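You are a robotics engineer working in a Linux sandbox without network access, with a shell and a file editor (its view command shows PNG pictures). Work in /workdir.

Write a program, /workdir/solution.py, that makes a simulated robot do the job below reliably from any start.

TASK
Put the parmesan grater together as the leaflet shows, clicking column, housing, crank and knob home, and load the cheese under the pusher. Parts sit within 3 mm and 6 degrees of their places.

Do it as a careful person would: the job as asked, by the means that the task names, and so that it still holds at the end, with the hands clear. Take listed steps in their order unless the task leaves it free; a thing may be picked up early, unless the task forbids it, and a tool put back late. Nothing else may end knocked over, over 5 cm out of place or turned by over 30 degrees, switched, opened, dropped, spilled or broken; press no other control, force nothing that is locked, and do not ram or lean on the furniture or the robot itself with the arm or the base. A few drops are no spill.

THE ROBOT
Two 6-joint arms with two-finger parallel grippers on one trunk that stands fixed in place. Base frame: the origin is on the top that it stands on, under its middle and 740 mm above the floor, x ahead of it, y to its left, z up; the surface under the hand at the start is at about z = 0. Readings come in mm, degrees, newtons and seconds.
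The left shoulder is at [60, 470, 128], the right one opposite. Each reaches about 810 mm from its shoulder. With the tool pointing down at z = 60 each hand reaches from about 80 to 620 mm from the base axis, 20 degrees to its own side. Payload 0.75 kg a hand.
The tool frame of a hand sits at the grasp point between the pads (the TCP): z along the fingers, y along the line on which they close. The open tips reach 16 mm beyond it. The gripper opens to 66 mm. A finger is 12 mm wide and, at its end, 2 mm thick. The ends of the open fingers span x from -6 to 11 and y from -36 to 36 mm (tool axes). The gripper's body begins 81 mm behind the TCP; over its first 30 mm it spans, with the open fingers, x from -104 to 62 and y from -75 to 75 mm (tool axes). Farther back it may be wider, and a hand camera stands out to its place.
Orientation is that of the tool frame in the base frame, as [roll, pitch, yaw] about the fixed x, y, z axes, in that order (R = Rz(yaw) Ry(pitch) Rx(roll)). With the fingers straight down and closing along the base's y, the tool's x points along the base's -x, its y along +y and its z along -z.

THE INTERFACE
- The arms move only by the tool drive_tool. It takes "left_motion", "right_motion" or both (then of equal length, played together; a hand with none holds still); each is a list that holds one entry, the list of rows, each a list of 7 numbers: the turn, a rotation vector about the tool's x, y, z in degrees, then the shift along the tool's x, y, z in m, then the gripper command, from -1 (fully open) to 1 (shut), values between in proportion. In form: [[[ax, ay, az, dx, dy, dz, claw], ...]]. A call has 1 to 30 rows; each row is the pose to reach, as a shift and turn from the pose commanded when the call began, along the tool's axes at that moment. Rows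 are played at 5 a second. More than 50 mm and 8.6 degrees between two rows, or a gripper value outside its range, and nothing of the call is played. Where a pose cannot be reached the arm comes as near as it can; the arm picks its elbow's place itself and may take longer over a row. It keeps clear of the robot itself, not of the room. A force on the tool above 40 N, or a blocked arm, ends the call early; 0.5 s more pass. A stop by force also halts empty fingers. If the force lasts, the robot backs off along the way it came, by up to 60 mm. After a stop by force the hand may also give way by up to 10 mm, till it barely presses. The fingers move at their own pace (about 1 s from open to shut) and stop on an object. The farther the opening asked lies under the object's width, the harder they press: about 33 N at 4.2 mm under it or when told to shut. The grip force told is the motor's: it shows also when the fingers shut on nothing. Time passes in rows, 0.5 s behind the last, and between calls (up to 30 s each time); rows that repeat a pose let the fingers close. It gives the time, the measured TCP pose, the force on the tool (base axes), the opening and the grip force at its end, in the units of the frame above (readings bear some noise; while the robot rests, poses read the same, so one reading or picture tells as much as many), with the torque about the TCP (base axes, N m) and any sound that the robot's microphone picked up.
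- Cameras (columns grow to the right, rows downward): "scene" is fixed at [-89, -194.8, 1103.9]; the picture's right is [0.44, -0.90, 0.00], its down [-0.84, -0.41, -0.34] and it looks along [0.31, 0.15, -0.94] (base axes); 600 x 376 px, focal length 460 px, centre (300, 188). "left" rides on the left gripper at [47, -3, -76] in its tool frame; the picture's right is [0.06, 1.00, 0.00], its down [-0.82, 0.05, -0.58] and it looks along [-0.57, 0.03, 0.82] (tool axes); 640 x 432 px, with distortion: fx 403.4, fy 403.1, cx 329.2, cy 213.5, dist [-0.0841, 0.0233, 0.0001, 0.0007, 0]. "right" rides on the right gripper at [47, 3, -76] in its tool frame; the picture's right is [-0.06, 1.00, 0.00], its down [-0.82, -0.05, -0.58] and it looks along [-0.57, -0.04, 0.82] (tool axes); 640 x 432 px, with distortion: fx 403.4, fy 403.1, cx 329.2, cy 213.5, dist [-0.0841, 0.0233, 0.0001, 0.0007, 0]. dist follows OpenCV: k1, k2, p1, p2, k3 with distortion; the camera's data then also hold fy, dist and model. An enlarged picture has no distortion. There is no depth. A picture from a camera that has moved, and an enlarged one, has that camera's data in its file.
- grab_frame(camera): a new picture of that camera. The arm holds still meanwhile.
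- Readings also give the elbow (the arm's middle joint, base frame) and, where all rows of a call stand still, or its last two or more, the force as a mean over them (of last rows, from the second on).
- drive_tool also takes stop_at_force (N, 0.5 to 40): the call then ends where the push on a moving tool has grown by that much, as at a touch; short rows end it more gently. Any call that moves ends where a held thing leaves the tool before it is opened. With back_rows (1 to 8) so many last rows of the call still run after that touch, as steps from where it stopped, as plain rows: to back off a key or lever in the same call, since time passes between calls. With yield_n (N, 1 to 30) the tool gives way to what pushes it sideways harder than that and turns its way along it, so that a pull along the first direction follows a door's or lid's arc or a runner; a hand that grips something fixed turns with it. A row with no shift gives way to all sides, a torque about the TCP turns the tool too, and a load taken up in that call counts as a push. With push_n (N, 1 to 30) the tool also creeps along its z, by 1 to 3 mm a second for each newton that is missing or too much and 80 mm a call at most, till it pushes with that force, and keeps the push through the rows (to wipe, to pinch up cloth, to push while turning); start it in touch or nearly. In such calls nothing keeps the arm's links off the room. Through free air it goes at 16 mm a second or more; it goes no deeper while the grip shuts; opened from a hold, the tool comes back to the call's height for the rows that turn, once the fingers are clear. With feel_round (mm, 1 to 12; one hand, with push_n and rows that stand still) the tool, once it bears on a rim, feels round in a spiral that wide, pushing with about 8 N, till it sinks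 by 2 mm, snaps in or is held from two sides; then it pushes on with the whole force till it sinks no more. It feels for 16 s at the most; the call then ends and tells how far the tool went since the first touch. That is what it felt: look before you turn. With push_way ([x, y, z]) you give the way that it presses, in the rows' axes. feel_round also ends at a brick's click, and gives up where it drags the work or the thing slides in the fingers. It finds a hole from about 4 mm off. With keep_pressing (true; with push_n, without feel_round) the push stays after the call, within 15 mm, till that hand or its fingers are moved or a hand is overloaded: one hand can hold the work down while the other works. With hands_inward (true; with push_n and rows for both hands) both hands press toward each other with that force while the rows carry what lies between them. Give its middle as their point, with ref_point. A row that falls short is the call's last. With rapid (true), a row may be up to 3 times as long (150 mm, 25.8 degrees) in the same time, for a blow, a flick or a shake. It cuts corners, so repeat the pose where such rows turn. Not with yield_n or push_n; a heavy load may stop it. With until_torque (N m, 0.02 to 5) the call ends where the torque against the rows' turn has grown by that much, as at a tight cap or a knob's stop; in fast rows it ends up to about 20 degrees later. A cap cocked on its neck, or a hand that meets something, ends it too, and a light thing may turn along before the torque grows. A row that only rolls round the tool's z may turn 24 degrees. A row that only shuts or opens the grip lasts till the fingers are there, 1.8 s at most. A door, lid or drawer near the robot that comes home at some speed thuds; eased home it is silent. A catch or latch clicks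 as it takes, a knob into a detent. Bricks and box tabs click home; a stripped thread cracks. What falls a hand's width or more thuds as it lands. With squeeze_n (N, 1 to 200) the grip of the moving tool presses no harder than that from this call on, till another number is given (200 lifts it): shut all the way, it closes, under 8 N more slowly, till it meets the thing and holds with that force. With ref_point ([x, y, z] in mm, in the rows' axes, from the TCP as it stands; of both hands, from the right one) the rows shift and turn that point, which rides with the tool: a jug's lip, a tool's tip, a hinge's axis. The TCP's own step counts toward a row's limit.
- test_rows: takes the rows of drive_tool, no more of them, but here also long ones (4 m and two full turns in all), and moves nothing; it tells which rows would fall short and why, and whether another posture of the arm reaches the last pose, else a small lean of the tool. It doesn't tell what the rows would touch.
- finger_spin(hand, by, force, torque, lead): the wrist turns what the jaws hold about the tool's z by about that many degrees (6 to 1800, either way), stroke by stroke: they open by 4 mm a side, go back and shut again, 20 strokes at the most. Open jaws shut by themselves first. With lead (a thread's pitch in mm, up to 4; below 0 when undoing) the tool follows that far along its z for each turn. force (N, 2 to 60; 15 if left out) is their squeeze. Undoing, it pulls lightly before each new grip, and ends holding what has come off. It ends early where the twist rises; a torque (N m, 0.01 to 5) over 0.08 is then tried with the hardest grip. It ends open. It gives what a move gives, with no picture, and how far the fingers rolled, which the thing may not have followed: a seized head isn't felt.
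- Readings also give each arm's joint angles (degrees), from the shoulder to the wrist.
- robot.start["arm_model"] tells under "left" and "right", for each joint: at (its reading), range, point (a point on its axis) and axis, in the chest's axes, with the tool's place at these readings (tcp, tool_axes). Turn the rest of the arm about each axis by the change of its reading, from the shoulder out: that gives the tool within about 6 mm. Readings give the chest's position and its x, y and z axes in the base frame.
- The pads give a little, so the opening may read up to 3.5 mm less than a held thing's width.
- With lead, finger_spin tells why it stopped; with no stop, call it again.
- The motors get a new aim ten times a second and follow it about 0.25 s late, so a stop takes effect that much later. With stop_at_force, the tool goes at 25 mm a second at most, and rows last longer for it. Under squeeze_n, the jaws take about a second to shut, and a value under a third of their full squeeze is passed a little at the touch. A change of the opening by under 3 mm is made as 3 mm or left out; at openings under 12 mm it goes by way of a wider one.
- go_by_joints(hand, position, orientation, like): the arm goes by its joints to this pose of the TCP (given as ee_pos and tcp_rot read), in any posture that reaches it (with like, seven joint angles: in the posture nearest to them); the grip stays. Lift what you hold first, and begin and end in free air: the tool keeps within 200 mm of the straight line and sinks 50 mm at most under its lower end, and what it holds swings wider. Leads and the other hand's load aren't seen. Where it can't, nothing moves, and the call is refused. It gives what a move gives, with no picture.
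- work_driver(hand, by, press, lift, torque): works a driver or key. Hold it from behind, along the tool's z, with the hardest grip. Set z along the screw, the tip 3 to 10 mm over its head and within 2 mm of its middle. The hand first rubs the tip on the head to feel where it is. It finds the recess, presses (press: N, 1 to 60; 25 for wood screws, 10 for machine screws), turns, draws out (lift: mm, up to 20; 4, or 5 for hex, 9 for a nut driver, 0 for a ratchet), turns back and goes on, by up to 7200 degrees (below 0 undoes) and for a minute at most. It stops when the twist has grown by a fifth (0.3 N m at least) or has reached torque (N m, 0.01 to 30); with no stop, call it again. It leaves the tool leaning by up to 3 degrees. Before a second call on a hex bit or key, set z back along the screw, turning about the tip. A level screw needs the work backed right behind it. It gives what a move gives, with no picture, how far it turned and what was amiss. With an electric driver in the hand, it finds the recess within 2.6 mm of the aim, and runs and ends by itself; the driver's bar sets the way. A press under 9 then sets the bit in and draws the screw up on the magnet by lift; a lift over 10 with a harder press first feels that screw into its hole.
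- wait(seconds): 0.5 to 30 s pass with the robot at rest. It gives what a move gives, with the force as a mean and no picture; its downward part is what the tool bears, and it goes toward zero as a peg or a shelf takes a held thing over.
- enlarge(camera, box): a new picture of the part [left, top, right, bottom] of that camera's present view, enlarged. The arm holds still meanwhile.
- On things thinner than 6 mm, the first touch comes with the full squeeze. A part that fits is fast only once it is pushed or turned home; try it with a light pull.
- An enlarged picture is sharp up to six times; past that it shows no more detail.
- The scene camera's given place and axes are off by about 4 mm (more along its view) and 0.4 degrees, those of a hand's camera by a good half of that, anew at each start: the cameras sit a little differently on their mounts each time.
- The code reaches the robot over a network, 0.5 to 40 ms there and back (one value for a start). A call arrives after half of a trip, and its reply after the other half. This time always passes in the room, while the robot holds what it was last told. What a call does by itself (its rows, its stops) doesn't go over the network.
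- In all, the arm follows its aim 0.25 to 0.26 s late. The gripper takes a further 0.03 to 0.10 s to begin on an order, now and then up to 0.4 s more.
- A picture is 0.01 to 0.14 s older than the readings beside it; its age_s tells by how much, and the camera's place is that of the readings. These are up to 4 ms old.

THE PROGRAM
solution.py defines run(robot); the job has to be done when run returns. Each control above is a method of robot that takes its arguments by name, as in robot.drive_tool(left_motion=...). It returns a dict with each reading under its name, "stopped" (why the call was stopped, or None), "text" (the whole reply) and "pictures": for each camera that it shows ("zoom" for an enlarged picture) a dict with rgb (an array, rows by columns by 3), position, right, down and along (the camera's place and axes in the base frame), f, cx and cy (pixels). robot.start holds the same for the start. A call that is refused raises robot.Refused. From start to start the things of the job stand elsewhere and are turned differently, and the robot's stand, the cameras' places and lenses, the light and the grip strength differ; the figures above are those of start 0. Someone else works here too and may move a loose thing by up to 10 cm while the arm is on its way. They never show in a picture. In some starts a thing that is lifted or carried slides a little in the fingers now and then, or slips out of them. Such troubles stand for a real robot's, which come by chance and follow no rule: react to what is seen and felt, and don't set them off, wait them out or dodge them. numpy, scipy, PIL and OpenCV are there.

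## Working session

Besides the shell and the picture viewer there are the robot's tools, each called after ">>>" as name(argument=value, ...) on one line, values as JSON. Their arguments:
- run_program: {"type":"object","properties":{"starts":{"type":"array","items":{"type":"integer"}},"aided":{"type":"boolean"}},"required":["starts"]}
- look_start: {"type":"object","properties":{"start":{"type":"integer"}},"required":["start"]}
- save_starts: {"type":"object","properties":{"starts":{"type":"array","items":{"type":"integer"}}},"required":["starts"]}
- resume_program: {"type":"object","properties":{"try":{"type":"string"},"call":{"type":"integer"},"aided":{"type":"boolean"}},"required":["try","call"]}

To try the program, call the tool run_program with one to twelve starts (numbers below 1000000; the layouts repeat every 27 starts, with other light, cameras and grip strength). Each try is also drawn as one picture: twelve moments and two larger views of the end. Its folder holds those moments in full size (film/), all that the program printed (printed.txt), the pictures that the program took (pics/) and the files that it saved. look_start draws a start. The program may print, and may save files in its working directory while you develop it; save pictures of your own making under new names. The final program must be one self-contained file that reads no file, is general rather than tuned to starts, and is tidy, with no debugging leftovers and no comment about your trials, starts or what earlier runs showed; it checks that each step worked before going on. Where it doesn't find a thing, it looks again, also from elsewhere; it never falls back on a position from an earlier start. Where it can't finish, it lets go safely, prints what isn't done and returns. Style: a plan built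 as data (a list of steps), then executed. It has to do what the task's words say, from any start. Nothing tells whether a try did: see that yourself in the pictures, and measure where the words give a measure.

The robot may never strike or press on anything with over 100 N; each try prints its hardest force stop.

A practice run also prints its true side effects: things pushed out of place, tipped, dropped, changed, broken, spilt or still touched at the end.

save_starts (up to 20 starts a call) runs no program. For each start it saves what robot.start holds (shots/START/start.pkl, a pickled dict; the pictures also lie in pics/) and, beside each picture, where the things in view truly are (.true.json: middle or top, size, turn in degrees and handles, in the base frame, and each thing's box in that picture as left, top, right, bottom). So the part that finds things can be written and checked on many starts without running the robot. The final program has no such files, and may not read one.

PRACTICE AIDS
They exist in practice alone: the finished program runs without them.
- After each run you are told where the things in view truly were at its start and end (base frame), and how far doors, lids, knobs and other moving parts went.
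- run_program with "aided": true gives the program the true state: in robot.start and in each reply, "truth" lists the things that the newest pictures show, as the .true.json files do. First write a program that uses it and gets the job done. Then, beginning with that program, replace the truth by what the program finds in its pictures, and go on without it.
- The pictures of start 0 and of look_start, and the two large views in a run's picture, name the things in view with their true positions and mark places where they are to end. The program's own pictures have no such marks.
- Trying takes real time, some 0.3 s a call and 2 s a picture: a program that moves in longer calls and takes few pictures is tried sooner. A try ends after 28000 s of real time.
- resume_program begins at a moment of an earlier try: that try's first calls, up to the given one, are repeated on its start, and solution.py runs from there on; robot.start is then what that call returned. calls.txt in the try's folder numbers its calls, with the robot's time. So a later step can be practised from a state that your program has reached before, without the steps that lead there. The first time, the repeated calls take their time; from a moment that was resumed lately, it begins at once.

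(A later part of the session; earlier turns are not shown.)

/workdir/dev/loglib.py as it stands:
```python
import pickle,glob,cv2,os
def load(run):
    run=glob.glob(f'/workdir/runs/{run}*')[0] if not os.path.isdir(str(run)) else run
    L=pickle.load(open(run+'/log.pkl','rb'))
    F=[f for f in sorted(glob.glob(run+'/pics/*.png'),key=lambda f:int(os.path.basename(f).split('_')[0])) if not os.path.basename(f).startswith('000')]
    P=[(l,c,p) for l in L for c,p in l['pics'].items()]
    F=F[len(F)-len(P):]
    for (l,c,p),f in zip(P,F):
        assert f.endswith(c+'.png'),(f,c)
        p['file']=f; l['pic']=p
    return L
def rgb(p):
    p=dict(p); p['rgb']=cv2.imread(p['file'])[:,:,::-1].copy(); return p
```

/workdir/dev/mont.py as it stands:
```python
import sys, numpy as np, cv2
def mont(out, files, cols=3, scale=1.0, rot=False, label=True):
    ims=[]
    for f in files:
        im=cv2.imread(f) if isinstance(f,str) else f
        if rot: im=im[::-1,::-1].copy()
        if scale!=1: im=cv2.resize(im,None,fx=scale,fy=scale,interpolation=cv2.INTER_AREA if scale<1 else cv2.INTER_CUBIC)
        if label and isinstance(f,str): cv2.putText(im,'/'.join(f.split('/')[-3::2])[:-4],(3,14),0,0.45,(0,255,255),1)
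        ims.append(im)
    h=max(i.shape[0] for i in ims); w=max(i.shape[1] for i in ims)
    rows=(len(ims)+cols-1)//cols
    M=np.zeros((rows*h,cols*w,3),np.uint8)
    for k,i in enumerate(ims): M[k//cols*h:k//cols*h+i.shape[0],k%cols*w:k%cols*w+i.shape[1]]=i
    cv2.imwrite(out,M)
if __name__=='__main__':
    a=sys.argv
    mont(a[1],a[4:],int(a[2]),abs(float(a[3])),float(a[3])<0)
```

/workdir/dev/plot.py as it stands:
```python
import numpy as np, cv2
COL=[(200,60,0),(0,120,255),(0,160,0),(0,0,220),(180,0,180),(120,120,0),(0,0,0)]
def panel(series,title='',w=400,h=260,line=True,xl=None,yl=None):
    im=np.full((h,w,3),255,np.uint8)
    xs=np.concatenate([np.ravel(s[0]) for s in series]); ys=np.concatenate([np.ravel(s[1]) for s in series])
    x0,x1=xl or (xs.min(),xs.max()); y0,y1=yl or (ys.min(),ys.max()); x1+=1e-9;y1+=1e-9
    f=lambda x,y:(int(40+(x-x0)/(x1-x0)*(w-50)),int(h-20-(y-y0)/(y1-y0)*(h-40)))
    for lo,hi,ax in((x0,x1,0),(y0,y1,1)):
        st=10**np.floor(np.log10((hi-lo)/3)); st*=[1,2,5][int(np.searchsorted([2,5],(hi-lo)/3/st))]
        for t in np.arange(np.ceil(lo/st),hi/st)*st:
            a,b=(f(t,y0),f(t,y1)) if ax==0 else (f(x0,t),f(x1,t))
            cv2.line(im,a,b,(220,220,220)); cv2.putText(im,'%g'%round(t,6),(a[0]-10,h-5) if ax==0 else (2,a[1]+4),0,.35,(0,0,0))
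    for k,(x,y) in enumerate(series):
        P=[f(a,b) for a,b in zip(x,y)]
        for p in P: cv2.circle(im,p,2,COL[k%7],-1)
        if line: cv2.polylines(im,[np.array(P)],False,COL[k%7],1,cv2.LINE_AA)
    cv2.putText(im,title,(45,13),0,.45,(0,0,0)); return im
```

```bash
cd /workdir && cat src/j_work*.py
```

```text
# ----------------------------------------------------------------------------------------------
# Taking parts, turning them over and putting them down
# ----------------------------------------------------------------------------------------------
ON_PADS = shift(PAD)
# How far a part may have moved between the pads: as a rule, after a slide, after a knock.
SLIPS = [spread([1.2, 0.6, 1.2], [1, 2, 1]), spread([5, 1, 5], [4, 14, 4]),
         spread([7, 2.5, 7], [8, 35, 8])]
# A put-down between two grips: how poor it is, the hold to take and the tool's pose to let go in.
Regrip = namedtuple("Regrip", "cost hold tool")


class Hands(Eyes):
    """Grips and releases parts, checking each by the opening and by the hand's camera."""

    def __init__(self, robot):
        super().__init__(robot)
        self.taken_at = {}  # the tool's pose in which each hand took what it holds
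        self.engaged = {}  # the part that a hand's fingers are round

    def grip(self, name, hold, squeeze=200):
        """Closes a hand on a part, looking on the way that it still is where it was."""
        hand, grasp = hold.hand, inverse(self.where(name)) @ hold.tool
        self.jaws[hand] = min(OPEN, hold.width + GAPES[name])
        self.travel(hand, self.room(hand).joints(hold.tool @ shift(0, 0, -STANDOFF)))
        self.engaged[hand] = name
        for back, slack in ((22, [2, 1.2, 4]), (0, [1.2, 0.8, 1.5]), (0, [2, 1.8, 2.2])):
            self.confirm(hand, name)
            goal = self.where(name) @ grasp @ shift(0, 0, -back)
            self.settle(hand, goal, ON_PADS, spread(slack, 2))
        self.set_jaws(hand, 0.0, squeeze)
        LOG("grip", name, hand, "opening", self.stances[hand].opening, hold.width, self.stances[hand].q.round())  # DEV
        if not max(1.5, hold.width - 5) < self.stances[hand].opening < hold.width + 5:
            raise Mishap(f"the fingers did not close on the {name} as meant")

    def confirm(self, hand, name):
        view = self.snap(hand)
        self.take_bearings(view)
        for doubt in (0.5, 2.5):
            self.belief.doubt(name, spread(doubt, doubt))
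            if self.track(view, name) is not False:
                return
        raise Mishap(f"the {name} is no longer where it was")

    def take(self, name, hold, squeeze):
        self.park(OTHER[hold.hand])
        pinch = inverse(self.where(name)) @ hold.tool @ ON_PADS
        self.grip(name, hold, squeeze)
        self.taken_at[hold.hand] = self.where(hold.hand)
        held = inverse(self.where(hold.hand)) @ self.where(name)
        self.belief.put(name, shift(-(held @ pinch)[1, 3] * Y) @ held, np.zeros(6), hold.hand)

    def lift(self, hand):
        """Lifts the held part by the clearest way."""
        room, tool, opening = self.room(hand), self.where(hand), self.stances[hand].opening

        def worth(way):
            qs, strain = room.strain([shift(length * way) @ tool for length in (12, 26, FAR)])
            if strain == math.inf:
                return -math.inf
            return 10 * way[2] + sum(min(room.clearance(q, opening), 6) for q in qs)

        ways = [Z] + [about_z(yaw) @ about_y(lean) @ Z
                      for lean in (30, 60) for yaw in range(0, 360, 45)]
        self.slide(hand, shift(FAR * max(ways, key=worth)) @ tool)
        self.check_grip(hand)

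    def check_grip(self, hand):
        """Measures how the held part sits in the fingers, and returns the view taken for it."""
        name, view = self.held(hand), self.snap(hand)
        pads, results = inverse(self.belief.mean[name]) @ ON_PADS, []
        for slip in SLIPS:
            trial = self.belief.copy()
            trial.doubt(name, slip, pads)
            seen, trial = tracked_in(trial, view, name)
            if seen:
                results.append((trial.support(view, name)[0] - 0.05 * len(results), trial))
        if not results or self.stances[hand].opening < 1.5:
            raise Mishap(f"the {name} is not to be seen in the fingers")
        self.belief = max(results, key=lambda result: result[0])[1]
        GRIP(self, view, name, pads, results)  # DEV
        return view

    def let_go(self, hand):
        """Opens the fingers, without leaving them spread against anything, and draws them back."""
        name = self.engaged[hand]
        if self.held(hand):
            self.belief.put(name, self.where(name), spread(2, 3))
        if self.jaws[hand] == 0:
            self.relax(hand)
            self.set_jaws(hand, self.stances[hand].opening + GAPES[name] + 0.5)
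            if name == "cheese" or self.stances[hand].opening < self.jaws[hand] - 2:
                LOG("narrow", name, self.stances[hand].opening, self.jaws[hand])  # DEV
                self.set_jaws(hand, max(self.stances[hand].opening - 3.5, 8))
        del self.engaged[hand]
        self.slide(hand, self.where(hand) @ shift(0, 0, -STANDOFF))

    def put_down(self, hand, tool):
        """Lowers the held part to a pose of the tool, or until it rests, and lets go of it."""
        above, tip = shift(25 * Z) @ tool, pose(tool[:3, :3].T, PAD)
        if gap(self.where(hand), above)[0] > 50 or gap(self.where(hand), above)[1] > 10:
            self.travel(hand, self.room(hand).joints(shift(FAR * Z) @ tool))
        self.slide(hand, above)
        self.feed(hand, shift(-2.5 * Z) @ tool, tip, 3, pace=4.5)
        self.let_go(hand)

    def free_spots(self, name, room):
        """Level spots with space round them for a part, the nearest first."""
        rim = circles((0.75 * SHAPES[name].radius + 6, 0), sides=12)[0]
        cells, spots = room.cells[room.cells[:, 2] < 150], []
        for spot in SPOTS[within(SPOTS, np.array([[130, -500], [500, 420]]))]:
            levels = room.floor(spot + rim)
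            space = np.linalg.norm((cells - spot)[:, :2], axis=1).min() - SHAPES[name].radius
            if np.ptp(levels) == 0 and space > 20:
                cost = norm(spot - self.middle(name)) - 3 * min(space, 70)
                spots.append((cost, [*spot[:2], levels[0]]))
        return [spot for _, spot in sorted(spots)]

    def plan_regrip(self, name, onward):
        """The best way found to take a part and put it down; onward rates how it then lies."""
        where, shape, attitudes = self.where(name), SHAPES[name], []
        for room in self.rooms(name).values():
            for grasp in grasps(name):
                hold = room.best_hold(name, where, grasp, 12.0)
                for twin, up in itertools.product(TWINS[name], RESTS[name] if hold.hand else []):
                    tool = twin @ grasp.tool
                    if up @ tool[:3, 2] < -0.2 and abs(up @ tool[:3, 1]) < 0.75:
                        doubt = hold.cost + 6 * abs(up @ tool[:3, 1]) + 2 * up @ tool[:3, 2] - up[2]
                        attitudes.append((math.exp(-doubt / 2), hold, pose(upright(up)), tool))
        rooms = self.rooms(name, lifted=True)
        spots, best = self.free_spots(name, rooms["right"]), Regrip(math.inf, None, None)
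        if not attitudes or not spots:
            return best
        odds, rated = np.array([attitude[0] for attitude in attitudes]), 0
        for i in RANDOM.choice(len(odds), 1500, p=odds / odds.sum()):
            _, hold, rest, tool = attitudes[i]
            spot = spots[int(len(spots) * RANDOM.uniform() ** 2)]
            middle, lowest = apply(rest, shape.middle), apply(rest, shape.corners)[:, 2].min()
            there = (shift(spot) @ spin(RANDOM.uniform(0, 360) * Z)
                     @ shift(-middle[0], -middle[1], -lowest) @ rest)
            cost = hold.cost + norm(spot - self.middle(name)) / 200
            cost += rooms[hold.hand].hold(name, there @ tool, hold.width,
                                          limit=min(best.cost - cost, 7)).cost
            if cost < best.cost:
                cost += onward(there, best.cost - cost)
                best = cheapest([best, Regrip(cost, hold, there @ tool)])
                rated += 1
                if rated == 50:
                    break
        return best

    def regrip(self, name, plan, squeeze):
        hand = plan.hold.hand
        there = plan.tool @ inverse(plan.hold.tool) @ self.where(name)
        LOG("regrip", name, hand, plan.cost, there[:3, 3].round(), "up", there[2, :3])  # DEV
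        self.take(name, plan.hold, squeeze)
        self.lift(hand)
        hold = self.room(hand).hold(name, there @ inverse(self.belief.mean[name]), plan.hold.width)
        self.put_down(hand, hold.tool if hold.cost < math.inf else plan.tool)


# ----------------------------------------------------------------------------------------------
# Fitting the parts
# ----------------------------------------------------------------------------------------------
# A step of the leaflet.
#   hands: those that may do it             mate: the part that it goes on
#   depth: how far it goes in (mm)          lead: from how far before that it is lined up (mm)
#   push: the most that takes it home (N)   braced: the other hand holds the drum against the push
#   drop: how high it is let go (mm)        squeeze: the hardest grip that it gets (N)
Step = namedtuple("Step", "part hands mate depth lead push braced drop squeeze",
                  defaults=(25, 3, False, 0, 200))
CLICK = 48  # the push of a part that clicks home
ATTEMPTS, TIME_LIMIT = 9, 3600


class Fitter(Hands):
    """Carries out the leaflet's steps, and tries again when one goes wrong."""

    def __init__(self, robot):
        super().__init__(robot)
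        self.done = set()  # the parts that have been seen or heard to be in their places
        self.clicks_before = 0
        self.hand = "left"  # the hand that does the present step

    def place(self, step):
        """The pose in which a part belongs, reckoned from the part that it goes on."""
        base = self.where("base")
        mate = twin_nearest(step.mate, self.where(step.mate), base @ PLACES[step.mate])
        place = mate @ inverse(PLACES[step.mate]) @ PLACES[step.part]
        return pose((base @ PLACES[step.part])[:3, :3], place[:3, 3]) if step.braced else place

    def misfit(self, step):
        """How far a part is from its place: to the side and along its axis (mm), and in degrees."""
        place = self.place(step)
        where = twin_nearest(step.part, self.where(step.part), place)
        offset = (inverse(place) @ where)[:3, 3]
        return norm(offset[:2]), offset[2], gap(where, place)[1]

    def started(self, step):
        """Whether a part is some way into its place."""
        aside, height, angle = self.misfit(step)
        return aside < 4 and -8 < height < step.depth + step.drop - 4 and angle < 9

    def fitting_hold(self, step, grasp, room):
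        seat = self.place(step) @ shift(0, 0, step.drop)
        way_out = (step.depth + step.lead) * seat[:3, 2]
        return room.best_hold(step.part, seat, grasp, way_out=way_out)

    def planner(self, step, absent=None):
        """A function that gives the best hold, on a part at a pose, with which it can be fitted."""
        rooms = {lifted: self.rooms(step.part, lifted, absent) for lifted in (False, True)}
        usable = [(grasp.cost + self.fitting_hold(step, grasp, rooms[True][hand]).cost, hand, grasp)
                  for hand in step.hands for grasp in grasps(step.part)]
        usable.sort(key=lambda option: option[0])

        def best_hold(where, limit=math.inf, elsewhere=False):
            best = NO_HOLD
            for cost, hand, grasp in usable:
                spare = min(limit, best.cost) - cost
                if spare > 0:
                    hold = rooms[elsewhere][hand].best_hold(step.part, where, grasp, spare)
                    best = cheapest([best, hold._replace(cost=hold.cost + cost)])
            return best

        return best_hold

    def choose(self, step):
        """The best hold for a step and, if that is better, a regrip or a part to set aside."""
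        name, where, best_hold = step.part, self.where(step.part), self.planner(step)
        hold = best_hold(where)
        if hold.cost < 6 or (hold.hand and self.started(step)):
            return hold, None, None
        plan = self.plan_regrip(name, lambda there, limit: min(
            best_hold(there, min(limit, 20), True).cost, 30 - 8 * there[2, 2]))
        options = [(hold.cost, None, None), (plan.cost + 2, plan, None)]
        for other in self.loose():
            distance = min(norm((self.middle(other) - point)[:2])
                           for point in (self.middle(name), self.place(step)[:3, 3]))
            if other != name and distance < 170:
                cost = self.planner(step, other)(where).cost + 4
                options.append((min(cost, 40 + distance), None, other))
        return hold, *cheapest(options)[1:]

    def set_aside(self, name, step):
        """Moves a part away from where a step's part lies and from where that goes."""
        own = STEPS[name]
        points = np.array([self.middle(step.part), self.place(step)[:3, 3]])[:, :2]
        self.locate(name, own.hands[0])
        plan = self.plan_regrip(name, lambda there, limit: 4 * (1 - there[2, 2]) + 20 * ramp(
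            np.linalg.norm(points - there[:2, 3], axis=1).min(), 190, 100))
        if not plan.hold:
            raise Mishap(f"the {name} is in the way of the {step.part}")
        self.regrip(name, plan, own.squeeze)

    def fetch(self, step):
        """Gets a part into a hand in a grip that it can be fitted with."""
        for _ in range(4):
            self.locate(step.part, step.hands[0])
            if self.started(step) and step.push != CLICK and self.sits(step):
                return
            hold, plan, obstacle = self.choose(step)
            LOG("hold", step.part, hold.hand, hold.cost, hold.tool[:3, 2] if hold.hand else "", obstacle)  # DEV
            if obstacle:
                self.set_aside(obstacle, step)
            elif plan:
                self.regrip(step.part, plan, step.squeeze)
            elif hold.hand:
                self.hand = hold.hand
                self.take(step.part, hold, step.squeeze)
                if not self.started(step):
                    self.lift(hold.hand)
                return
            else:
                raise Mishap(f"there is no way to take hold of the {step.part}")
        raise Mishap(f"the {step.part} does not come to lie as it should")

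    def post_watcher(self, step):
        """Brings the other hand's camera to where it sees the part go in from the side."""
        watcher, mouth = OTHER[self.hand], apply(self.place(step), (step.depth + step.drop) * Z)
        own = (self.where(self.hand) @ self.belief.mean[self.hand, "mount"])[:3, 3] - mouth
        try:
            self.go_to_view(watcher, [mouth], (220, 320), (20, 50), lambda camera, q: norm(
                np.cross(unit(own), unit(camera[:3, 3] - mouth))))
        except Mishap:
            return None
        return watcher

    def watch(self, step, watcher):
        """Measures a held part against the grater."""
        self.belief.doubt("base", spread([0.4, 0.4, 0], [0, 0, 0.15]))
        seen = self.track_grater(self.check_grip(self.hand))
        if watcher:
            entrance = apply(self.place(step), (step.depth + step.drop + 20) * Z)
            view = self.snap(watcher, entrance, 80)
            seen += self.track_grater(view)
            self.track(view, step.part)
        if seen < 0:
            raise Mishap(f"the {step.mate} is not where it was")

    def brace(self, hand):
        """Takes hold of the drum's collar and holds the drum home."""
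        room, hold = self.room(hand), NO_HOLD
        for grasp in grasps("drum"):
            option = room.best_hold("drum", self.where("drum"), grasp, hold.cost - grasp.cost,
                                    way_out=0 * Z)
            hold = cheapest([hold, option._replace(cost=option.cost + grasp.cost)])
        if not hold.hand:
            raise Mishap("there is no way to hold the drum")
        self.grip("drum", hold)
        tip = inverse(self.where(hand)) @ self.where("drum")
        out = self.misfit(STEPS["drum"])[1]
        if out > 1.2 and "crank" not in self.fitted():
            self.feed(hand, self.where("drum") @ shift(0, 0, -out - 1) @ inverse(tip), tip, 3)
            self.belief.put("drum", inverse(self.where("base")) @ self.where(hand) @ tip,
                            spread(0.5, 0.5), "base")
        self.belief.doubt("drum", spread(0.6, 0.5))
        if "crank" in self.fitted():
            self.belief.doubt("crank", spread(0.6, [0.5, 0.5, 2]), np.eye(4))

    def clicked(self):
        return self.clicks > self.clicks_before

    def insert(self, step):
        """Lines the held part up with its place and takes it home; tells whether that worked."""
        name, hand, other = step.part, self.hand, OTHER[self.hand]
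        twin = inverse(self.where(name)) @ twin_nearest(name, self.where(name), self.place(step))
        brace = other if step.braced else None

        def at(height):
            tip = self.belief.mean[name] @ twin
            return self.place(step) @ shift(0, 0, step.drop + height) @ inverse(tip), tip

        if self.started(step):
            if brace:
                self.brace(brace)
        else:
            watcher = self.post_watcher(step)
            self.watch(step, watcher)
            if brace:
                self.brace(brace)
                watcher = None
                self.watch(step, watcher)
            self.settle(hand, *at(step.depth + 15), spread([2, 2, 4], 1.5))
            self.watch(step, watcher)
            for height in (11, 7):
                if self.miss(hand, *at(step.depth + height))[2] < -1:
                    self.nudge(hand, *at(step.depth + height), spread([3, 3, 1], 1.5))
            self.watch(step, None)
            self.settle(hand, *at(step.depth + 3.5), IN_LINE)
        try:
            short = self.feed(hand, *at(3.5), 9, brace, pace=5 if step.depth > 50 else 3.5)
            if short < 3 and not self.clicked():
                self.feed(hand, *at(-10 if step.push == CLICK else -2.5 if step.push else 0),
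                          step.push, brace)
        except Mishap:
            short = math.inf
        if step.push or short >= 3:
            self.relax(*self.engaged)
        LOG("inserted", name, np.array(self.misfit(step)), short, self.clicked())  # DEV
        (out, tip), clear = at(step.depth + 12), at(step.depth + step.lead)[0]
        if step.drop and short < 3:
            self.check_grip(hand)
            if self.started(step):
                return True
        elif self.clicked() if step.push == CLICK else short < 3:
            return True
        if self.stances[hand].opening < 1.5:
            raise Mishap(f"the {name} has slipped from the fingers")
        if self.feed(hand, out, tip @ spin(180 * X), 6, pace=6) > 10:
            return True
        self.slide(hand, clear)
        if brace:
            self.let_go(brace)
        self.check_grip(hand)
        return False

    def bring(self, step):
        """Carries the held part to just before its place."""
        name, hand = step.part, self.hand
        grasp = Grasp(inverse(self.belief.mean[name]), self.stances[hand].opening, 0)
        hold = self.fitting_hold(step, grasp, self.rooms(name, lifted=True)[hand])
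        LOG("fit", name, hold.cost, "pad", apply(grasp[0], PAD), "z", grasp[0][:3, 2], "y", grasp[0][:3, 1])  # DEV
        if not hold.hand:
            raise Mishap(f"the {name} cannot be fitted as it is held")
        before = shift((step.depth + step.lead) * self.place(step)[:3, 2]) @ hold.tool
        self.travel(hand, self.room(hand).joints(before))

    def fit(self, step):
        """Puts the held part into its place and lets go."""
        name, hand = step.part, self.hand
        for _ in range(3):
            if not self.started(step):
                self.bring(step)
            if self.insert(step):
                break
        else:
            raise Mishap(f"the {name} does not go in")
        if step.braced:
            self.let_go(OTHER[hand])
            self.belief.doubt("drum", spread(0.7, 0.7))
        if name == "knob":
            self.plumb_crank()
        self.attach(name, shift(-step.drop * Z) @ self.where(name))
        self.let_go(hand)
        if step.braced:
            self.belief.doubt("crank", spread(0.7, [1, 1, 4]), np.eye(4))

    def attach(self, name, where):
        self.belief.put(name, inverse(self.where("base")) @ where, spread(1.5, 2), "base")

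    def plumb_crank(self):
        """Swings the crank by its knob until it hangs straight down."""
        axle = self.where("base") @ PLACES["crank"]
        down, aside, _ = (inverse(axle) @ self.where("knob"))[:3, 3]
        swing = axle @ spin(-math.degrees(math.atan2(aside, down)) * Z) @ inverse(axle)
        LOG("plumb", aside)  # DEV
        self.settle(self.hand, swing @ self.where(self.hand), ON_PADS, spread(0.8, 1.5), tries=3)
        self.attach("crank", swing @ self.where("crank"))

    def sits(self, step):
        aside, height, angle = self.misfit(step)
        LOG("sits", step.part, aside, height, angle)  # DEV
        return aside < 3.5 and abs(height) < 3 and angle < 5.5

    def seen_seated(self, step):
        """Looks whether a part that has been let go sits in its place."""
        name, hand, seen, self.views = step.part, self.hand, False, []
        for look in range(4):
            if look < 2:
                view = self.snap(OTHER[hand], self.middle(name), 90) if look else self.snap(hand)
            else:
                self.park(OTHER[hand])
                view = self.look_round(hand, self.middle(name), (25, 60))
            self.track_grater(view, but=name)
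            seen |= bool(self.track(view, name))
            if look and seen and self.sits(step):
                return True
        return False

    def seen_loaded(self):
        """Looks that the cheese has not stuck in the hopper, and that it lies down the chute."""
        place, vote, self.views = self.where("base") @ PLACES["cheese"], 0.0, []
        hand = self.nearer_hand(place[:3, 3], None)
        view = self.look_round(hand, self.middle("hopper"), (17, 30))
        self.track_grater(view)
        LOG("vote funnel", funnel_cover(self.belief, view))  # DEV
        if funnel_cover(self.belief, view) > 0.1:
            self.track_grater(self.look_round(hand, self.middle("hopper"), (55, 85)))
            self.belief = wedged_cheese(self.belief, self.views)
            return False
        for _ in range(3):
            view = self.look_round(hand, apply(place, 31 * Z), (70, 90))
            self.track_grater(view)
            vote += cheese_vote(self.belief, view)
            LOG("vote cheese", vote)  # DEV
            if abs(vote) > 0.5:
                break
        if vote > 0:
            self.attach("cheese", place)
        LOG("vote hopper", evidence(self.belief, self.views, "hopper"))  # DEV
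        if evidence(self.belief, self.views, "hopper") < 0.25 or not self.sits(STEPS["hopper"]):
            self.done.discard("hopper")
        return vote > 0

    def verify(self, step):
        good = self.seen_loaded() if step.part == "cheese" else self.seen_seated(step)
        if not good and not (step.push == CLICK and self.clicked()):
            self.belief.put(step.part, self.where(step.part), spread(3, 3))
            raise Mishap(f"the {step.part} does not sit in its place")
        self.done.add(step.part)

    def clear_hands(self, step=None):
        """Puts back what a hand still holds, and takes both hands out of the way."""
        for hand in sorted(self.engaged, key=lambda hand: bool(self.held(hand))):
            name = self.held(hand)
            if name:
                self.relax(hand)
            own = step is not None and name == step.part
            if name and self.stances[hand].opening < 1.5:
                lowest = apply(self.where(name), SHAPES[name].corners)[:, 2].min()
                over = own and self.misfit(step)[0] < 10 and (self.place(step)[2, 2] > 0.9
                                                              or self.started(step))
                fallen = self.place(step) if over else shift(0, 0, 6 - lowest) @ self.where(name)
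                self.belief.put(name, fallen, spread(3, 3))
            elif name and not (own and self.started(step)):
                self.put_down(hand, self.taken_at[hand])
                continue
            self.let_go(hand)
        for hand in SIDE:
            self.park(hand)

    def assemble(self, step, again):
        """One attempt at a step."""
        if again:
            self.check_grater()
            if step.part == "cheese" and self.seen_loaded():
                return
        if self.belief.holder.get(step.part) != "base":
            if not (step.push == CLICK and self.clicked() and self.started(step)):
                self.clicks_before = self.clicks
                self.fetch(step)
            if self.held(self.hand):
                self.fit(step)
            else:
                self.attach(step.part, self.where(step.part))
        self.verify(step)

    def persist(self, step=None):
        """Surveys the table or carries out a step, trying again after a mishap."""
        self.clicks_before = self.clicks
        for attempt in range(ATTEMPTS):
            try:
                if step or attempt:
                    self.clear_hands(step)
                if self.reading["time"] > TIME_LIMIT:
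                    break
                self.assemble(step, attempt > 0) if step else self.survey()
                return True
            except (Mishap, self.robot.Refused, np.linalg.LinAlgError) as mishap:
                LOG("MISHAP", mishap, _tb.extract_tb(mishap.__traceback__)[-1].name, ">".join(f.name for f in _tb.extract_tb(mishap.__traceback__)[1:] if f.name[0] != "_"))  # DEV
                print(f"{step.part if step else 'survey'}: {mishap}")
        return False

    def withdraw(self, step):
        for _ in range(3):
            try:
                return self.clear_hands(step)
            except Mishap as mishap:
                print(f"withdrawing: {mishap}")


LEFT_FIRST, RIGHT_FIRST = ("left", "right"), ("right", "left")
PLAN = [
    Step("bowl", LEFT_FIRST, "base", depth=6),
    Step("column", RIGHT_FIRST, "base", depth=20, push=CLICK),
    Step("housing", RIGHT_FIRST, "column", depth=16, push=CLICK),
    Step("drum", ("left",), "housing", depth=64, lead=40, push=3),
    Step("crank", ("right",), "drum", depth=13, lead=50, push=CLICK, braced=True),
    Step("knob", ("right",), "crank", depth=18, lead=45, push=CLICK, braced=True),
    Step("hopper", RIGHT_FIRST, "housing", depth=12),
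    Step("cheese", LEFT_FIRST, "housing", depth=8, lead=38, push=0, drop=41, squeeze=5),
    Step("pusher", RIGHT_FIRST, "housing", depth=24, lead=35, push=0, drop=1.5),
]
STEPS = {step.part: step for step in PLAN}


def run(robot):
    fitter, step = Fitter(robot), None
    going = RESUME(fitter) or fitter.persist()
    for _ in range(2 * len(PLAN)):
        pending = [step for step in PLAN if step.part not in fitter.done]
        if not pending or not going:
            break
        step = pending[0]
        SAVE(fitter, step)  # DEV
        going = fitter.persist(step)
    fitter.withdraw(step)
    left = [step.part for step in PLAN if step.part not in fitter.done]
    print("Not done: " + ", ".join(left) if left else "The grater is put together and loaded.")
```

```bash
cd /workdir && cat src/h_arms*.py; cat dev/build.sh; cat dev/trace.py; ls runs | tail -30
```

```text
# ----------------------------------------------------------------------------------------------
# Driving the soft arms
# ----------------------------------------------------------------------------------------------
# Degrees from each joint to its command after it has turned down, and after it has turned up.
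LAG = np.array([[-0.3, -0.62, -0.5, -0.08, -0.08, -0.2], [0.3, 0.5, 0.3, 0.08, 0.08, 0.2]])
COMPLIANCE = np.array([0.45, 0.23, 0.2, 0.8, 0.55, 3.0])  # degrees that it yields to a newton metre
IN_LINE = spread([0.5, 0.5, 2.5], 0.9)  # the slack of a part that is lined up with its place
PARKED = np.array([25.0, -15.0, 90.0, 0.0, 100.0, 0.0])


class Mishap(Exception):
    """A step did not go as meant."""


def yielding(hand, q, force, point, joints=6):
    """How far the first so many joints yield to a force at a point (both in base axes)."""
    elbow, wrist, _, axes = arm_chain(hand, q)
    pivots = np.array([shoulder(hand), shoulder(hand), elbow, wrist, wrist, wrist])
    torques = np.sum(np.cross(point - pivots, force) * axes, 1) / 1000
    return COMPLIANCE * torques * (np.arange(6) < joints)


def tool_steps(hand, qs):
    """The tool's shift and turn from each posture to the next."""
    return [gap(a, b) for a, b in itertools.pairwise(tool_pose(hand, q) for q in qs)]


def sag(hand, q):
    elbow, wrist, tool, _ = arm_chain(hand, q)
    return sum(yielding(hand, q, -weight * Z, point, joints) for weight, point, joints in
               ((4.3, elbow, 2), (2.4, wrist, 3), (5.5, apply(tool, [0, 0, -115]), 6)))


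class Arms:
    """Moves the arms and keeps track of their readings, commands and play."""

    def __init__(self, robot):
        self.robot, self.reading, self.clicks = robot, robot.start, 0
        self.mounts = {
            hand: inverse(tool_pose(hand, np.delete(robot.start["arm_model"][hand]["at"], 2)))
            @ camera_pose(robot.start["pictures"][hand]) for hand in SIDE}
        self.belief, self.views, self.serial = Belief(self.mounts), [], itertools.count()
        self.stances = {hand: Stance(self.read_joints(hand), OPEN, next(self.serial))
                        for hand in SIDE}
        for stance in self.stances.values():
            self.belief.add(stance.play, np.zeros(6), JOINT_PLAY)
        self.aim = {hand: stance.q for hand, stance in self.stances.items()}
        self.adrift = set(SIDE)  # the hands whose last command is not known exactly
        self.jaws = dict.fromkeys(SIDE, OPEN)
        self.lag = dict.fromkeys(SIDE, LAG)
        self.push = {hand: np.zeros(6) for hand in SIDE}
        self.clutter = None

    def read_joints(self, hand):
        turned = Rotation.from_euler("xyz", self.reading[hand + "_tcp_rot"], degrees=True)
        coarse = np.delete(np.array(self.reading[hand + "_joint angles"], float), 2)
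        wanted = pose(turned.as_matrix(), self.reading[hand + "_ee_pos"])
        got = tool_pose(hand, coarse)
        miss = np.r_[wanted[:3, 3] - got[:3, 3], turn_vector(wanted[:3, :3] @ got[:3, :3].T)]
        moves = jacobian(hand, coarse)
        return coarse + np.linalg.solve(moves.T @ moves + 0.3 * np.eye(6), moves.T @ miss)

    def note(self, reply):
        self.reading = reply
        self.clicks += any(word in reply["text"].lower() for word in ("click", "snap"))
        self.stances = dict(self.stances)
        for hand, earlier in self.stances.items():
            now = Stance(self.read_joints(hand), reply[hand + "_opening"], next(self.serial))
            self.belief.add_play(now.play, earlier.play, play_kept(now.q, earlier.q))
            self.stances[hand] = now
        moments = [self.stances] + [view.stances for view in self.views]
        needed = {stance.play for moment in moments for stance in moment.values()}
        for key in [key for key in self.belief.mean if isinstance(key, int) and key not in needed]:
            self.belief.drop(key)

    def where(self, name):
        if name not in SIDE and name not in self.belief.holder:
            raise Mishap(f"the {name} has been lost from sight")
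        return self.belief.where(name, self.stances)

    def held(self, hand):
        return next((name for name, holder in self.belief.holder.items() if holder == hand), None)

    def loose(self):
        return [name for name, holder in self.belief.holder.items()
                if name not in LANDMARKS and not holder]

    def room(self, hand):
        berths = dict.fromkeys(self.belief.holder, 0)
        return Room(self.belief, self.stances, hand, self.clutter, berths, self.permits)

    def rooms(self, part, lifted=False, absent=None):
        """Each arm's room, the other being parked, to take a part or to put it somewhere."""
        parked = {hand: stance._replace(q=PARKED) for hand, stance in self.stances.items()}
        gone = (absent, part if lifted else None)
        berths = {name: (10 if lifted else 2) * (name in self.loose() and name != part)
                  for name in self.belief.holder if name not in gone}
        permits = (lambda hand, qs: False) if lifted else self.permits
        return {hand: Room(self.belief, parked, hand, self.clutter, berths, permits)
                for hand in SIDE}

    def joints(self, hand, tool):
        """The joint readings near the present ones that truly bring the tool to a pose."""
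        now, _, play = self.stances[hand]
        errors = self.belief.mean[hand, "offsets"] + self.belief.mean[play]
        for q in postures(hand, inverse(self.belief.stand(hand)) @ tool, -8):
            q = q - errors
            if np.abs(q - now).max() < 80 and np.all((q > JOINT_LOW) & (q < JOINT_HIGH)):
                return q
        raise Mishap(f"the {hand} arm does not reach")

    def rows(self, hand, commands, opening):
        """Joint commands as a motion for the robot."""
        back, rows, last = inverse(tool_pose(hand, self.aim[hand])), [], np.zeros(3)
        for q in commands:
            step = back @ tool_pose(hand, q)
            short = turn_vector(step)
            long = short - 360 * unit(short)
            last = short if norm(short - last) <= norm(long - last) else long
            rows.append(np.r_[last, step[:3, 3] / 1000, 1 - 2 * opening / OPEN].tolist())
        return {hand + "_motion": [rows]}

    def permits(self, hand, qs):
        """Asks the robot whether it would take these postures, with a little to spare."""
        qs = [q - sag(hand, q) + [0, 0.5, 0.8, 0, 0, 0] for q in qs]
        way = np.linspace(self.aim[hand], qs[-1], 13)[1:]
        try:
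            text = self.robot.test_rows(**self.rows(hand, [*way, *qs[::-1]], OPEN))["text"]
        except self.robot.Refused:
            return False
        short = re.search(r"short: row ([\d, ]+)", text)
        return not short or int(short[1].split(",")[-1]) <= len(way)

    def anchor(self, hand):
        """Commands the present posture outright, so that later rows have a known beginning."""
        q = self.stances[hand].q - sag(hand, self.stances[hand].q)
        tool = tool_pose(hand, q)
        try:
            self.note(self.robot.go_by_joints(
                hand=hand, position=tool[:3, 3].tolist(), like=np.insert(q, 2, 0).tolist(),
                orientation=Rotation.from_matrix(tool[:3, :3]).as_euler("xyz", True).tolist()))
        except self.robot.Refused:
            return
        self.adrift.discard(hand)
        self.commanded({hand: q})

    def commanded(self, aims):
        """Notes where a call has left the commands; after a stop they are the readings."""
        stopped = self.reading["stopped"]
        for hand, aim in aims.items():
            self.aim[hand] = self.stances[hand].q if stopped else aim
        if stopped:
            self.adrift.update(aims)
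            raise Mishap(stopped)

    def drive(self, commands, **options):
        """Plays rows of joint commands, given for one hand or for both."""
        for first in range(0, max(map(len, commands.values())), 30):
            for hand, qs in commands.items():
                options.update(self.rows(hand, qs[first:first + 30], self.jaws[hand]))
            try:
                self.note(self.robot.drive_tool(**options))
            except self.robot.Refused as refusal:
                self.adrift.update(commands)
                raise Mishap(f"a move was refused: {refusal}") from None
            self.commanded({hand: qs[:first + 30][-1] for hand, qs in commands.items()})

    def command(self, hand, q, step):
        """The command that brings the joints to q when they come by this step."""
        (down, up), droop = self.lag[hand], sag(hand, q)
        friction = (up - down) / 2
        friction[1] += 0.5 * (abs(droop[1]) - 0.75)  # the shoulder's grows with its load
        return q - droop + (up + down) / 2 + friction * np.tanh(step / 0.04)

    def follow(self, hand, path, speed):
        """Goes through postures, easing in and out, at up to so many mm a row."""
        path = np.array([self.stances[hand].q, *path])
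        ends = np.cumsum([0] + [joint_travel(a, b) + 1e-6 for a, b in zip(path, path[1:])])
        self.lag[hand] = LAG + (self.lag[hand] - LAG) * play_kept(path[0], path[-1])
        self.push[hand] = np.zeros(6)
        for count in range(max(1, int(ends[-1] / speed / 3)), 200):
            share = np.linspace(0, 1, count + 1)
            share -= 0.5 * np.sin(2 * math.pi * share) / (2 * math.pi)
            qs = np.column_stack([np.interp(share * ends[-1], ends, joint) for joint in path.T])
            commands = [self.command(hand, q, q - before) for before, q in zip(qs, qs[1:])]
            steps, rows = tool_steps(hand, qs), tool_steps(hand, [self.aim[hand], *commands])
            if max(steps)[0] < speed and np.all(np.max(rows, 0) < [49, 8.4]):
                return self.drive({hand: commands})
        self.adrift.add(hand)
        raise Mishap(f"the {hand} arm is too far from its command")

    def travel(self, hand, goal, path=None):
        """Goes to a posture, round whatever is in the way."""
        if hand in self.adrift:
            self.anchor(hand)
        opening = max(self.stances[hand].opening, self.jaws[hand])
        if path is None and goal is not None:
            room, q = self.room(hand), self.stances[hand].q
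            path = room.route(q, goal, opening)
            if not path and goal is not PARKED:
                legs = [room.route(q, PARKED, opening), room.route(PARKED, goal, opening)]
                path = all(legs) and legs[0] + legs[1]
        if not path:
            raise Mishap(f"there is no clear way for the {hand} arm")
        self.follow(hand, path, 32 if self.held(hand) else 45)
        if np.abs(self.stances[hand].q - goal).max() > 4:
            self.adrift.add(hand)
            raise Mishap(f"the {hand} arm fell short")

    def park(self, hand):
        """Takes an empty hand out of the way, drawing it back first if it is hemmed in."""
        for _ in range(3):
            if np.abs(self.stances[hand].q - PARKED).max() < 3:
                return
            try:
                return self.travel(hand, PARKED)
            except Mishap:
                self.slide(hand, shift(15 * Z) @ self.where(hand) @ shift(0, 0, -20))

    def slide(self, hand, goal):
        """Moves the tool in a straight line."""
        start = self.where(hand)
        self.follow(hand, [self.joints(hand, blend(start, goal, share))
                           for share in np.linspace(0, 1, 7)[1:]], 10)

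    def miss(self, hand, goal, tip):
        """The shift and turn that a frame riding on the tool lacks to a goal of the tool."""
        rest = inverse(self.where(hand) @ tip) @ goal @ tip
        return np.r_[rest[:3, 3], turn_vector(rest)]

    def joint_step(self, hand, goal, tip, slack, least):
        """The joints' step to a goal. The wrist makes up for steps too small for the others."""
        q = self.stances[hand].q
        tool, whole = tool_pose(hand, q), self.joints(hand, goal) - q
        to_tip = adjoint(inverse(tool @ tip) @ shift(tool[:3, 3]))
        moves = to_tip @ jacobian(hand, q) / slack[:, None]
        for smallest in (least, 0.06):
            arm = whole[:3] * (np.abs(whole[:3]) > smallest)
            rest = moves[:, :3] @ (whole[:3] - arm)
            wrist = np.linalg.lstsq(moves[:, 3:], rest, rcond=None)[0]
            if np.all(np.abs(rest - moves[:, 3:] @ wrist) < 0.7):
                break
        return np.r_[arm, whole[3:] + wrist]

    def stride(self, hand, step, count, push=0.0):
        """Commands for a short step of the joints; those that are not to turn keep theirs."""
        q, before = self.stances[hand].q, self.push[hand]
        aim = np.where(np.abs(step) > 0.02, self.command(hand, q + step, step),
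                       self.aim[hand] - before)
        self.push[hand] = push + np.zeros(6)
        return list(np.linspace(aim - step + before, aim + push, count + 1)[1:])

    def learn_lag(self, hand, meant, step):
        error = 0.7 * (meant - self.stances[hand].q) * (np.abs(step) > 0.02)
        share = np.where(LAG * step > 0, 1, [0.4, 0.3, 0.4, 1, 1, 1])
        self.lag[hand] = np.clip(self.lag[hand] + share * error, LAG - 0.6, LAG + 0.6)

    def nudge(self, hand, goal, tip, slack):
        """Takes one step to a near goal."""
        q, step = self.stances[hand].q, self.joint_step(hand, goal, tip, slack, 0.5)
        self.drive({hand: self.stride(hand, step, 2 + int(joint_travel(q, q + step) / 18))})
        self.learn_lag(hand, q + step, step)

    def settle(self, hand, goal, tip, slack, tries=6):
        """Steps to a near goal until a frame riding on the tool is within the slack of it."""
        for _ in range(tries):
            if np.all(np.abs(self.miss(hand, goal, tip)) < slack):
                break
            self.nudge(hand, goal, tip, slack)
        if np.any(np.abs(self.miss(hand, goal, tip)) > slack + 4):
            raise Mishap(f"the {hand} hand does not get where it should")

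    def feed(self, hand, goal, tip, limit, brace=None, pace=3.5):
        """Feeds the tool to a goal along -z of a frame riding on it, and returns how far it ends
        short. Held up, it pushes ever harder, up to a limit (N); a bracing hand pushes back."""
        axis, clicks, force, backing = (goal @ tip)[:3, 2], self.clicks, 0.0, 8.0
        short = -self.miss(hand, goal, tip)[2]
        braced = self.where(brace or hand)[:3, 3]  # DEV
        for _ in range(70):
            if short < 1 or force > limit or self.clicks > clicks:
                break
            q, length = self.stances[hand].q, min(pace, short + 0.5)
            step = self.joint_step(hand, shift((short - length) * axis) @ goal, tip, IN_LINE, 0.06)
            point = apply(tool_pose(hand, q), tip[:3, 3])
            rows = {hand: self.stride(hand, step, 2, yielding(hand, q, -force * axis, point))}
            if brace:
                against = yielding(brace, self.stances[brace].q, (force + backing) * axis,
                                   self.where(brace)[:3, 3])
                rows[brace] = self.stride(brace, np.zeros(6), 2, against)
            dwell = 2 if force or brace else 0
            self.drive({side: qs + qs[-1:] * dwell for side, qs in rows.items()})
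            before, short = short, -self.miss(hand, goal, tip)[2]
            LOG("feed", hand, short, "F", force, self.miss(hand, goal, tip)[[0, 1, 3, 4]], np.array(self.reading.get(hand + "_mean force", [])), *((axis @ (self.where(brace)[:3, 3] - braced), backing, np.array(self.reading.get(brace + "_mean force", []))) if brace else ()))  # DEV
            efforts = np.array([self.reading.get(side + "_mean force", 0 * Z) for side in rows])
            if np.linalg.norm(efforts, axis=1).max() > 35:
                break
            backing = np.clip(backing + np.clip(0.7 * axis @ efforts.sum(0), -3, 6), 4, 30)
            if before - short < 0.35 * length:
                if short < 2:
                    break
                force += 3.0
            elif before - short > 0.7 * length:
                if not force:
                    self.learn_lag(hand, q + step, step)
                force = max(0.0, force - 1.5)
        return short

    def relax(self, *hands):
        """Takes the strain out of arms where they are."""
        rows = {}
        for hand in hands:
            self.push[hand] = np.zeros(6)
            eased = self.command(hand, self.stances[hand].q, 0)
            rows[hand] = np.linspace(self.aim[hand], eased, 5)[1:]
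        self.drive(rows)

    def set_jaws(self, hand, opening, squeeze=200):
        self.jaws[hand] = min(opening, OPEN)
        self.drive({hand: [self.aim[hand]] * (3 if squeeze > 10 else 10)}, squeeze_n=squeeze)
#!/bin/bash
# usage: dev/build.sh final|dev
cd /workdir
if [ "$1" = final ]; then
  cat src/*.py | grep -v '# DEV$' | sed 's/RESUME(fitter) or //' > solution.py
else
  cat src/*.py dev/trace.py > solution.py
fi
python -m py_compile solution.py && wc -l solution.py

# ---- development trace (not part of the solution)
import pickle as _pk, time as _tm, sys as _sy, traceback as _tb
np.set_printoptions(precision=2,suppress=True,linewidth=200,legacy='1.25')
_T={'cell':None,'n':0,'pics':0,'log':[],'truth':{},'f':None}
_TRUE={'grater base':'base','grater column':'column','grater housing':'housing','grating drum':'drum','grater hopper':'hopper','cheese pusher':'pusher','parmesan chunk':'cheese','grater crank':'crank','grater knob':'knob','cheese bowl':'bowl','wide parts board':'wide board','small parts board':'small board','leaflet':'leaflet'}
def LOG(*a):
    if _T['f'] is None: _T['f']=open('trace.txt','w')
    c=_T['cell']; print('%d p%d %.0fs'%(_T['n'],_T['pics']-1,c.reading['time'] if c else 0),*[round(float(x),2) if isinstance(x,(float,np.floating)) else x for x in a],file=_T['f'],flush=True)
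def _snapb(b): return (dict(b.mean),dict(b.holder),b.covariance.copy())
def _stack(): return '>'.join(f.name for f in _tb.extract_stack()[:-1] if f.filename.endswith('solution.py') and f.name[0] not in '_<' and f.name!='run')
class _Robot:
    def __init__(s,r):
        s.r=r; s.start=r.start; s.Refused=r.Refused
        if r.start['time']>1: s.start={**r.start,**{k:v for k,v in _pk.load(open('/workdir/runs/%s/start.pkl'%open('/workdir/dev/resume.txt').read().split()[0],'rb')).items() if k in('pictures','arm_model')}}
        _pk.dump(s.start,open('start.pkl','wb'))
    def __getattr__(s,name):
        def _call(**kw):
            _sg.setitimer(_sg.ITIMER_VIRTUAL,240)
            e=dict(name=name,kw=kw,stack=_stack(),cpu=_tm.process_time())
            try: r=getattr(s.r,name)(**kw)
            except s.Refused as x: LOG('REFUSED',name,x); raise
            _T['n']+=1; e.update(n=_T['n'],r={k:v for k,v in r.items() if k!='pictures'},pics={c:{k:v for k,v in p.items() if k!='rgb'} for c,p in r['pictures'].items()})
            _T['pics']+=len(r['pictures']); _T['log'].append(e)
            for t in r.get('truth',[]): _T['truth'][_TRUE.get(t['name'])]=t
            extra=[l for l in r['text'].split('\n') if not l.startswith(('time','left','right','chest'))]
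            if extra and 'time' in r: LOG('TEXT',' | '.join(extra)[:300])
            return r
        return _call
def _wrap(cls,name,after):
    f=getattr(cls,name)
    def _w(s,*a,**k):
        _T['cell']=s; r=f(s,*a,**k); after(s,r,*a,**k); return r
    setattr(cls,name,_w)
def _err(s,n):
    t=_T['truth']
    if n in t and 'base' in t and n in s.belief.holder and 'base' in s.belief.holder: return s.middle(n)-t[n]['centre']-(n!='base')*(s.middle('base')-t['base']['centre'])
    return ''
def _a_snap(s,v,*a,**k):
    v.entry=_T['log'][-1]; v.no=_T['pics']-1; v.entry.update(stances={h:tuple(x) for h,x in v.stances.items()},before=_snapb(s.belief)); v.entry['after']=v.entry['before']
def _a_track(s,r,v,n):
    v.entry['after']=_snapb(s.belief)
    if r is not None and n not in LANDMARKS[1:]: LOG('track p%d'%v.no,v.hand,n,r,np.array([*s.belief.support(v,n),s.belief.tint(v,n)]),_err(s,n))
def _a_find(s,r,n,views,*a,**k):
    b=_snapb(s.belief)
    for v in views: v.entry['after']=b
    LOG('find',n,r,[v.no for v in views],*((s.middle(n).round(),'up',s.where(n)[2,:3],_err(s,n)) if n in s.belief.holder else ()))
_wrap(Eyes,'snap',_a_snap); _wrap(Eyes,'track',_a_track); _wrap(Eyes,'find',_a_find)
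_wrap(Arms,'settle',lambda s,r,h,g,tip,*a,**k:LOG('settle',h,s.miss(h,g,tip),'lag',(s.lag[h]-LAG).mean(0)))
def GRIP(s,v,n,pads,res):
    v.entry['after']=_snapb(s.belief); d=inverse(ON_PADS)@s.belief.mean[n]@pads
    LOG('track p%d'%v.no,v.hand,n,True,'HELD',np.array([r[0] for r in res]),'slip',d[:3,3],turn_vector(d),_err(s,n))
def SAVE(w,step):
    _T['skip']=None; LOG('STEP',step.part)
    _pk.dump(dict({k:v for k,v in w.__dict__.items() if k not in ('robot','reading','belief','lenses','views','serial','stances','openings')},b=_snapb(w.belief),st={h:tuple(x) for h,x in w.stances.items()},t=w.reading['time']),open('state_%s.pkl'%step.part,'wb'))
def RESUME(w):
    if w.reading['time']<1: return False
    run,part=open('/workdir/dev/resume.txt').read().split(); s=_pk.load(open(f'/workdir/runs/{run}/state_{part}.pkl','rb'))
    w.belief.mean,w.belief.holder,w.belief.covariance=s.pop('b'); w.stances={h:Stance(*x) for h,x in s.pop('st').items()}; w.__dict__.update(s); w.serial=itertools.count(100000); _T['skip']=part; return True
import signal as _sg
_LIMIT=5400
def _die(*a): _sg.signal(_sg.SIGALRM,_sg.SIG_DFL); _sg.alarm(60); raise KeyboardInterrupt('watchdog')
_run=run
def run(robot):
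    _sg.signal(_sg.SIGALRM,_die); _sg.signal(_sg.SIGVTALRM,_die); _sg.alarm(_LIMIT); _sg.setitimer(_sg.ITIMER_VIRTUAL,240)
    try: _run(_Robot(robot))
    finally:
        c=_T['cell']; LOG('cpu',_tm.process_time())
        _pk.dump(_T['log'],open('log.pkl','wb')); _pk.dump(dict(gains=c.gains,mounts=c.mounts,clutter=c.clutter,belief=_snapb(c.belief),stances={h:tuple(x) for h,x in c.stances.items()}),open('cell.pkl','wb'))
021_start68
021_start70
021_start77
022_start108
022_start109
022_start110
022_start111
022_start112
022_start113
022_start114
022_start115
022_start116
023_start117
023_start118
023_start119
023_start120
023_start121
023_start122
023_start123
023_start124
023_start125
024_start126
024_start127
024_start128
024_start129
024_start130
024_start131
024_start132
024_start133
024_start134
```

```bash
cd /workdir && ls runs/024_start130 && cat runs/024_start130/printed.txt && tail -30 runs/024_start130/calls.txt && cat dev/lib.py && ls -d runs/*/cell.pkl | tail -20
```

```text
calls.txt
film
film.png
pics
printed.txt
solution.py
crank: stopped in row 6 (right hand): the held thing left the tool; the commanded pose is now the measured one
crank: there is no way to take hold of the crank
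crank: there is no way to take hold of the crank
crank: there is no way to take hold of the crank
crank: there is no way to take hold of the crank
crank: there is no way to take hold of the crank
crank: there is no way to take hold of the crank
crank: there is no way to take hold of the crank
crank: there is no way to take hold of the crank
Not done: crank, knob, hopper, cheese, pusher
405 667.9 s grab_frame
406 673.4 s drive_tool
407 677.1 s drive_tool
408 677.1 s grab_frame
409 680.6 s drive_tool
410 684.0 s drive_tool
411 684.0 s grab_frame
412 689.1 s drive_tool
413 689.1 s grab_frame
414 694.8 s drive_tool
415 697.6 s drive_tool
416 697.7 s grab_frame
417 700.4 s drive_tool
418 703.3 s drive_tool
419 703.3 s grab_frame
420 708.7 s drive_tool
421 708.7 s grab_frame
422 714.8 s drive_tool
423 717.4 s drive_tool
424 717.4 s grab_frame
425 719.9 s drive_tool
426 722.7 s drive_tool
427 722.7 s grab_frame
428 727.0 s drive_tool
429 727.0 s grab_frame
430 730.6 s drive_tool
431 730.6 s grab_frame
432 737.9 s drive_tool
433 737.9 s grab_frame
434 745.4 s drive_tool
import os; os.environ['OMP_NUM_THREADS']=os.environ['OPENBLAS_NUM_THREADS']='1'
import sys,glob,time,pickle,json
sys.path.insert(0,'/workdir/dev')
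for f in sorted(glob.glob('/workdir/src/*.py')): exec(compile(open(f).read(),f,'exec'))
cv2.setNumThreads(1)
from loglib import load,rgb
from mont import mont
from plot import panel
np.set_printoptions(precision=2,suppress=True,linewidth=170,legacy='1.25')
TRUE={'grater base':'base','grater column':'column','grater housing':'housing','grating drum':'drum','grater hopper':'hopper','cheese pusher':'pusher','parmesan chunk':'cheese','grater crank':'crank','grater knob':'knob','cheese bowl':'bowl','wide parts board':'wide board','small parts board':'small board','leaflet':'leaflet'}
def draw(B,v,scale=1,names=None,text=''):
    im=cv2.resize(np.clip(v.image[:,:,::-1],0,255).astype(np.uint8),None,fx=scale,fy=scale,interpolation=cv2.INTER_CUBIC)
    for n in (B.holder if names is None else names):
        s=B.sight(v,n,400)
        for x,y in (v.pixels(apply(s.relative,s.points))+0.5)*scale-0.5: cv2.circle(im,(int(x*16),int(y*16)),10,(0,255,0),-1,cv2.LINE_AA,4)
    cv2.putText(im,text,(3,16),0,0.55,(0,255,255),1)
    return im
def survey(run):
    run=glob.glob(f'/workdir/runs/{run}')[0]
    st=pickle.load(open(run+'/start.pkl','rb')) if os.path.exists(run+'/start.pkl') else pickle.load(open('/workdir/shots/%s/start.pkl'%run.split('start')[-1],'rb'))
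    L=load(run)
    M={h:inverse(tool_pose(h,np.delete(st['arm_model'][h]['at'],2)))@camera_pose(st['pictures'][h]) for h in SIDE}
    G={h:white_balance(st['pictures'][h]) for h in SIDE}
    B=Belief(M); B.add('none',np.zeros(6),JOINT_PLAY); V=[]; truth={}
    for l in L:
        for t in l['r'].get('truth',[]):
            if t['name'] in TRUE: truth[TRUE[t['name']]]=t
        if 'pic' in l and l['kw']['camera']!='scene':
            h=l['kw']['camera']; q=min(postures(h,camera_pose(l['pic'])@inverse(M[h]),-5),key=lambda q:abs(q-l['q'][h]).sum())
            if l['name']=='grab_frame': key=('play',l['n'])
            v=View(rgb(l['pic']),h,{h:Stance(q,66,key),OTHER[h]:Stance(l['q'][OTHER[h]],66,'none')},G[h],M[h]); v.l=l; V.append(v)
    return B,V,truth
def mkbelief(s):
    B=Belief({}); B.mean,B.holder,B.covariance=dict(s[0]),dict(s[1]),s[2].copy(); return B
class Run:
    def __init__(s,run):
        s.dir=run if os.path.isdir(run) else sorted(glob.glob(f'/workdir/runs/{run}'))[-1]
        s.log=pickle.load(open(s.dir+'/log.pkl','rb')); s.cell=pickle.load(open(s.dir+'/cell.pkl','rb'))
        s.P=[l for l in s.log if l['pics']]
        F=sorted(glob.glob(s.dir+'/pics/*.png'),key=lambda f:int(os.path.basename(f).split('_')[0])); s.F=F[len(F)-len(s.P):]
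        s.truth={}
        for l in s.log:
            for t in l['r'].get('truth',[]): s.truth.setdefault(TRUE.get(t['name']),t)
    def view(s,i):
        l=s.P[i]; (c,p),=l['pics'].items(); assert s.F[i].endswith(c+'.png'); h=l['kw']['camera']
        return View(dict(p,rgb=cv2.imread(s.F[i])[:,:,::-1]),h,{k:Stance(*x) for k,x in l['stances'].items()},s.cell['gains'][h],s.cell['mounts'][h])
    def belief(s,i,when='after'): return mkbelief(s.P[i][when])
    def draw(s,i,scale=1,names=None,when='after'): return draw(s.belief(i,when),s.view(i),scale,names,'%s p%d'%(s.dir.split('/')[-1],i))
runs/019_start54/cell.pkl
runs/019_start56/cell.pkl
runs/020_start57/cell.pkl
runs/020_start59/cell.pkl
runs/020_start61/cell.pkl
runs/020_start62/cell.pkl
runs/020_start66/cell.pkl
runs/020_start67/cell.pkl
runs/020_start69/cell.pkl
runs/020_start72/cell.pkl
runs/020_start77/cell.pkl
runs/021_start55/cell.pkl
runs/021_start58/cell.pkl
runs/021_start59/cell.pkl
runs/021_start60/cell.pkl
runs/021_start63/cell.pkl
runs/021_start64/cell.pkl
runs/021_start68/cell.pkl
runs/021_start70/cell.pkl
runs/021_start77/cell.pkl
```

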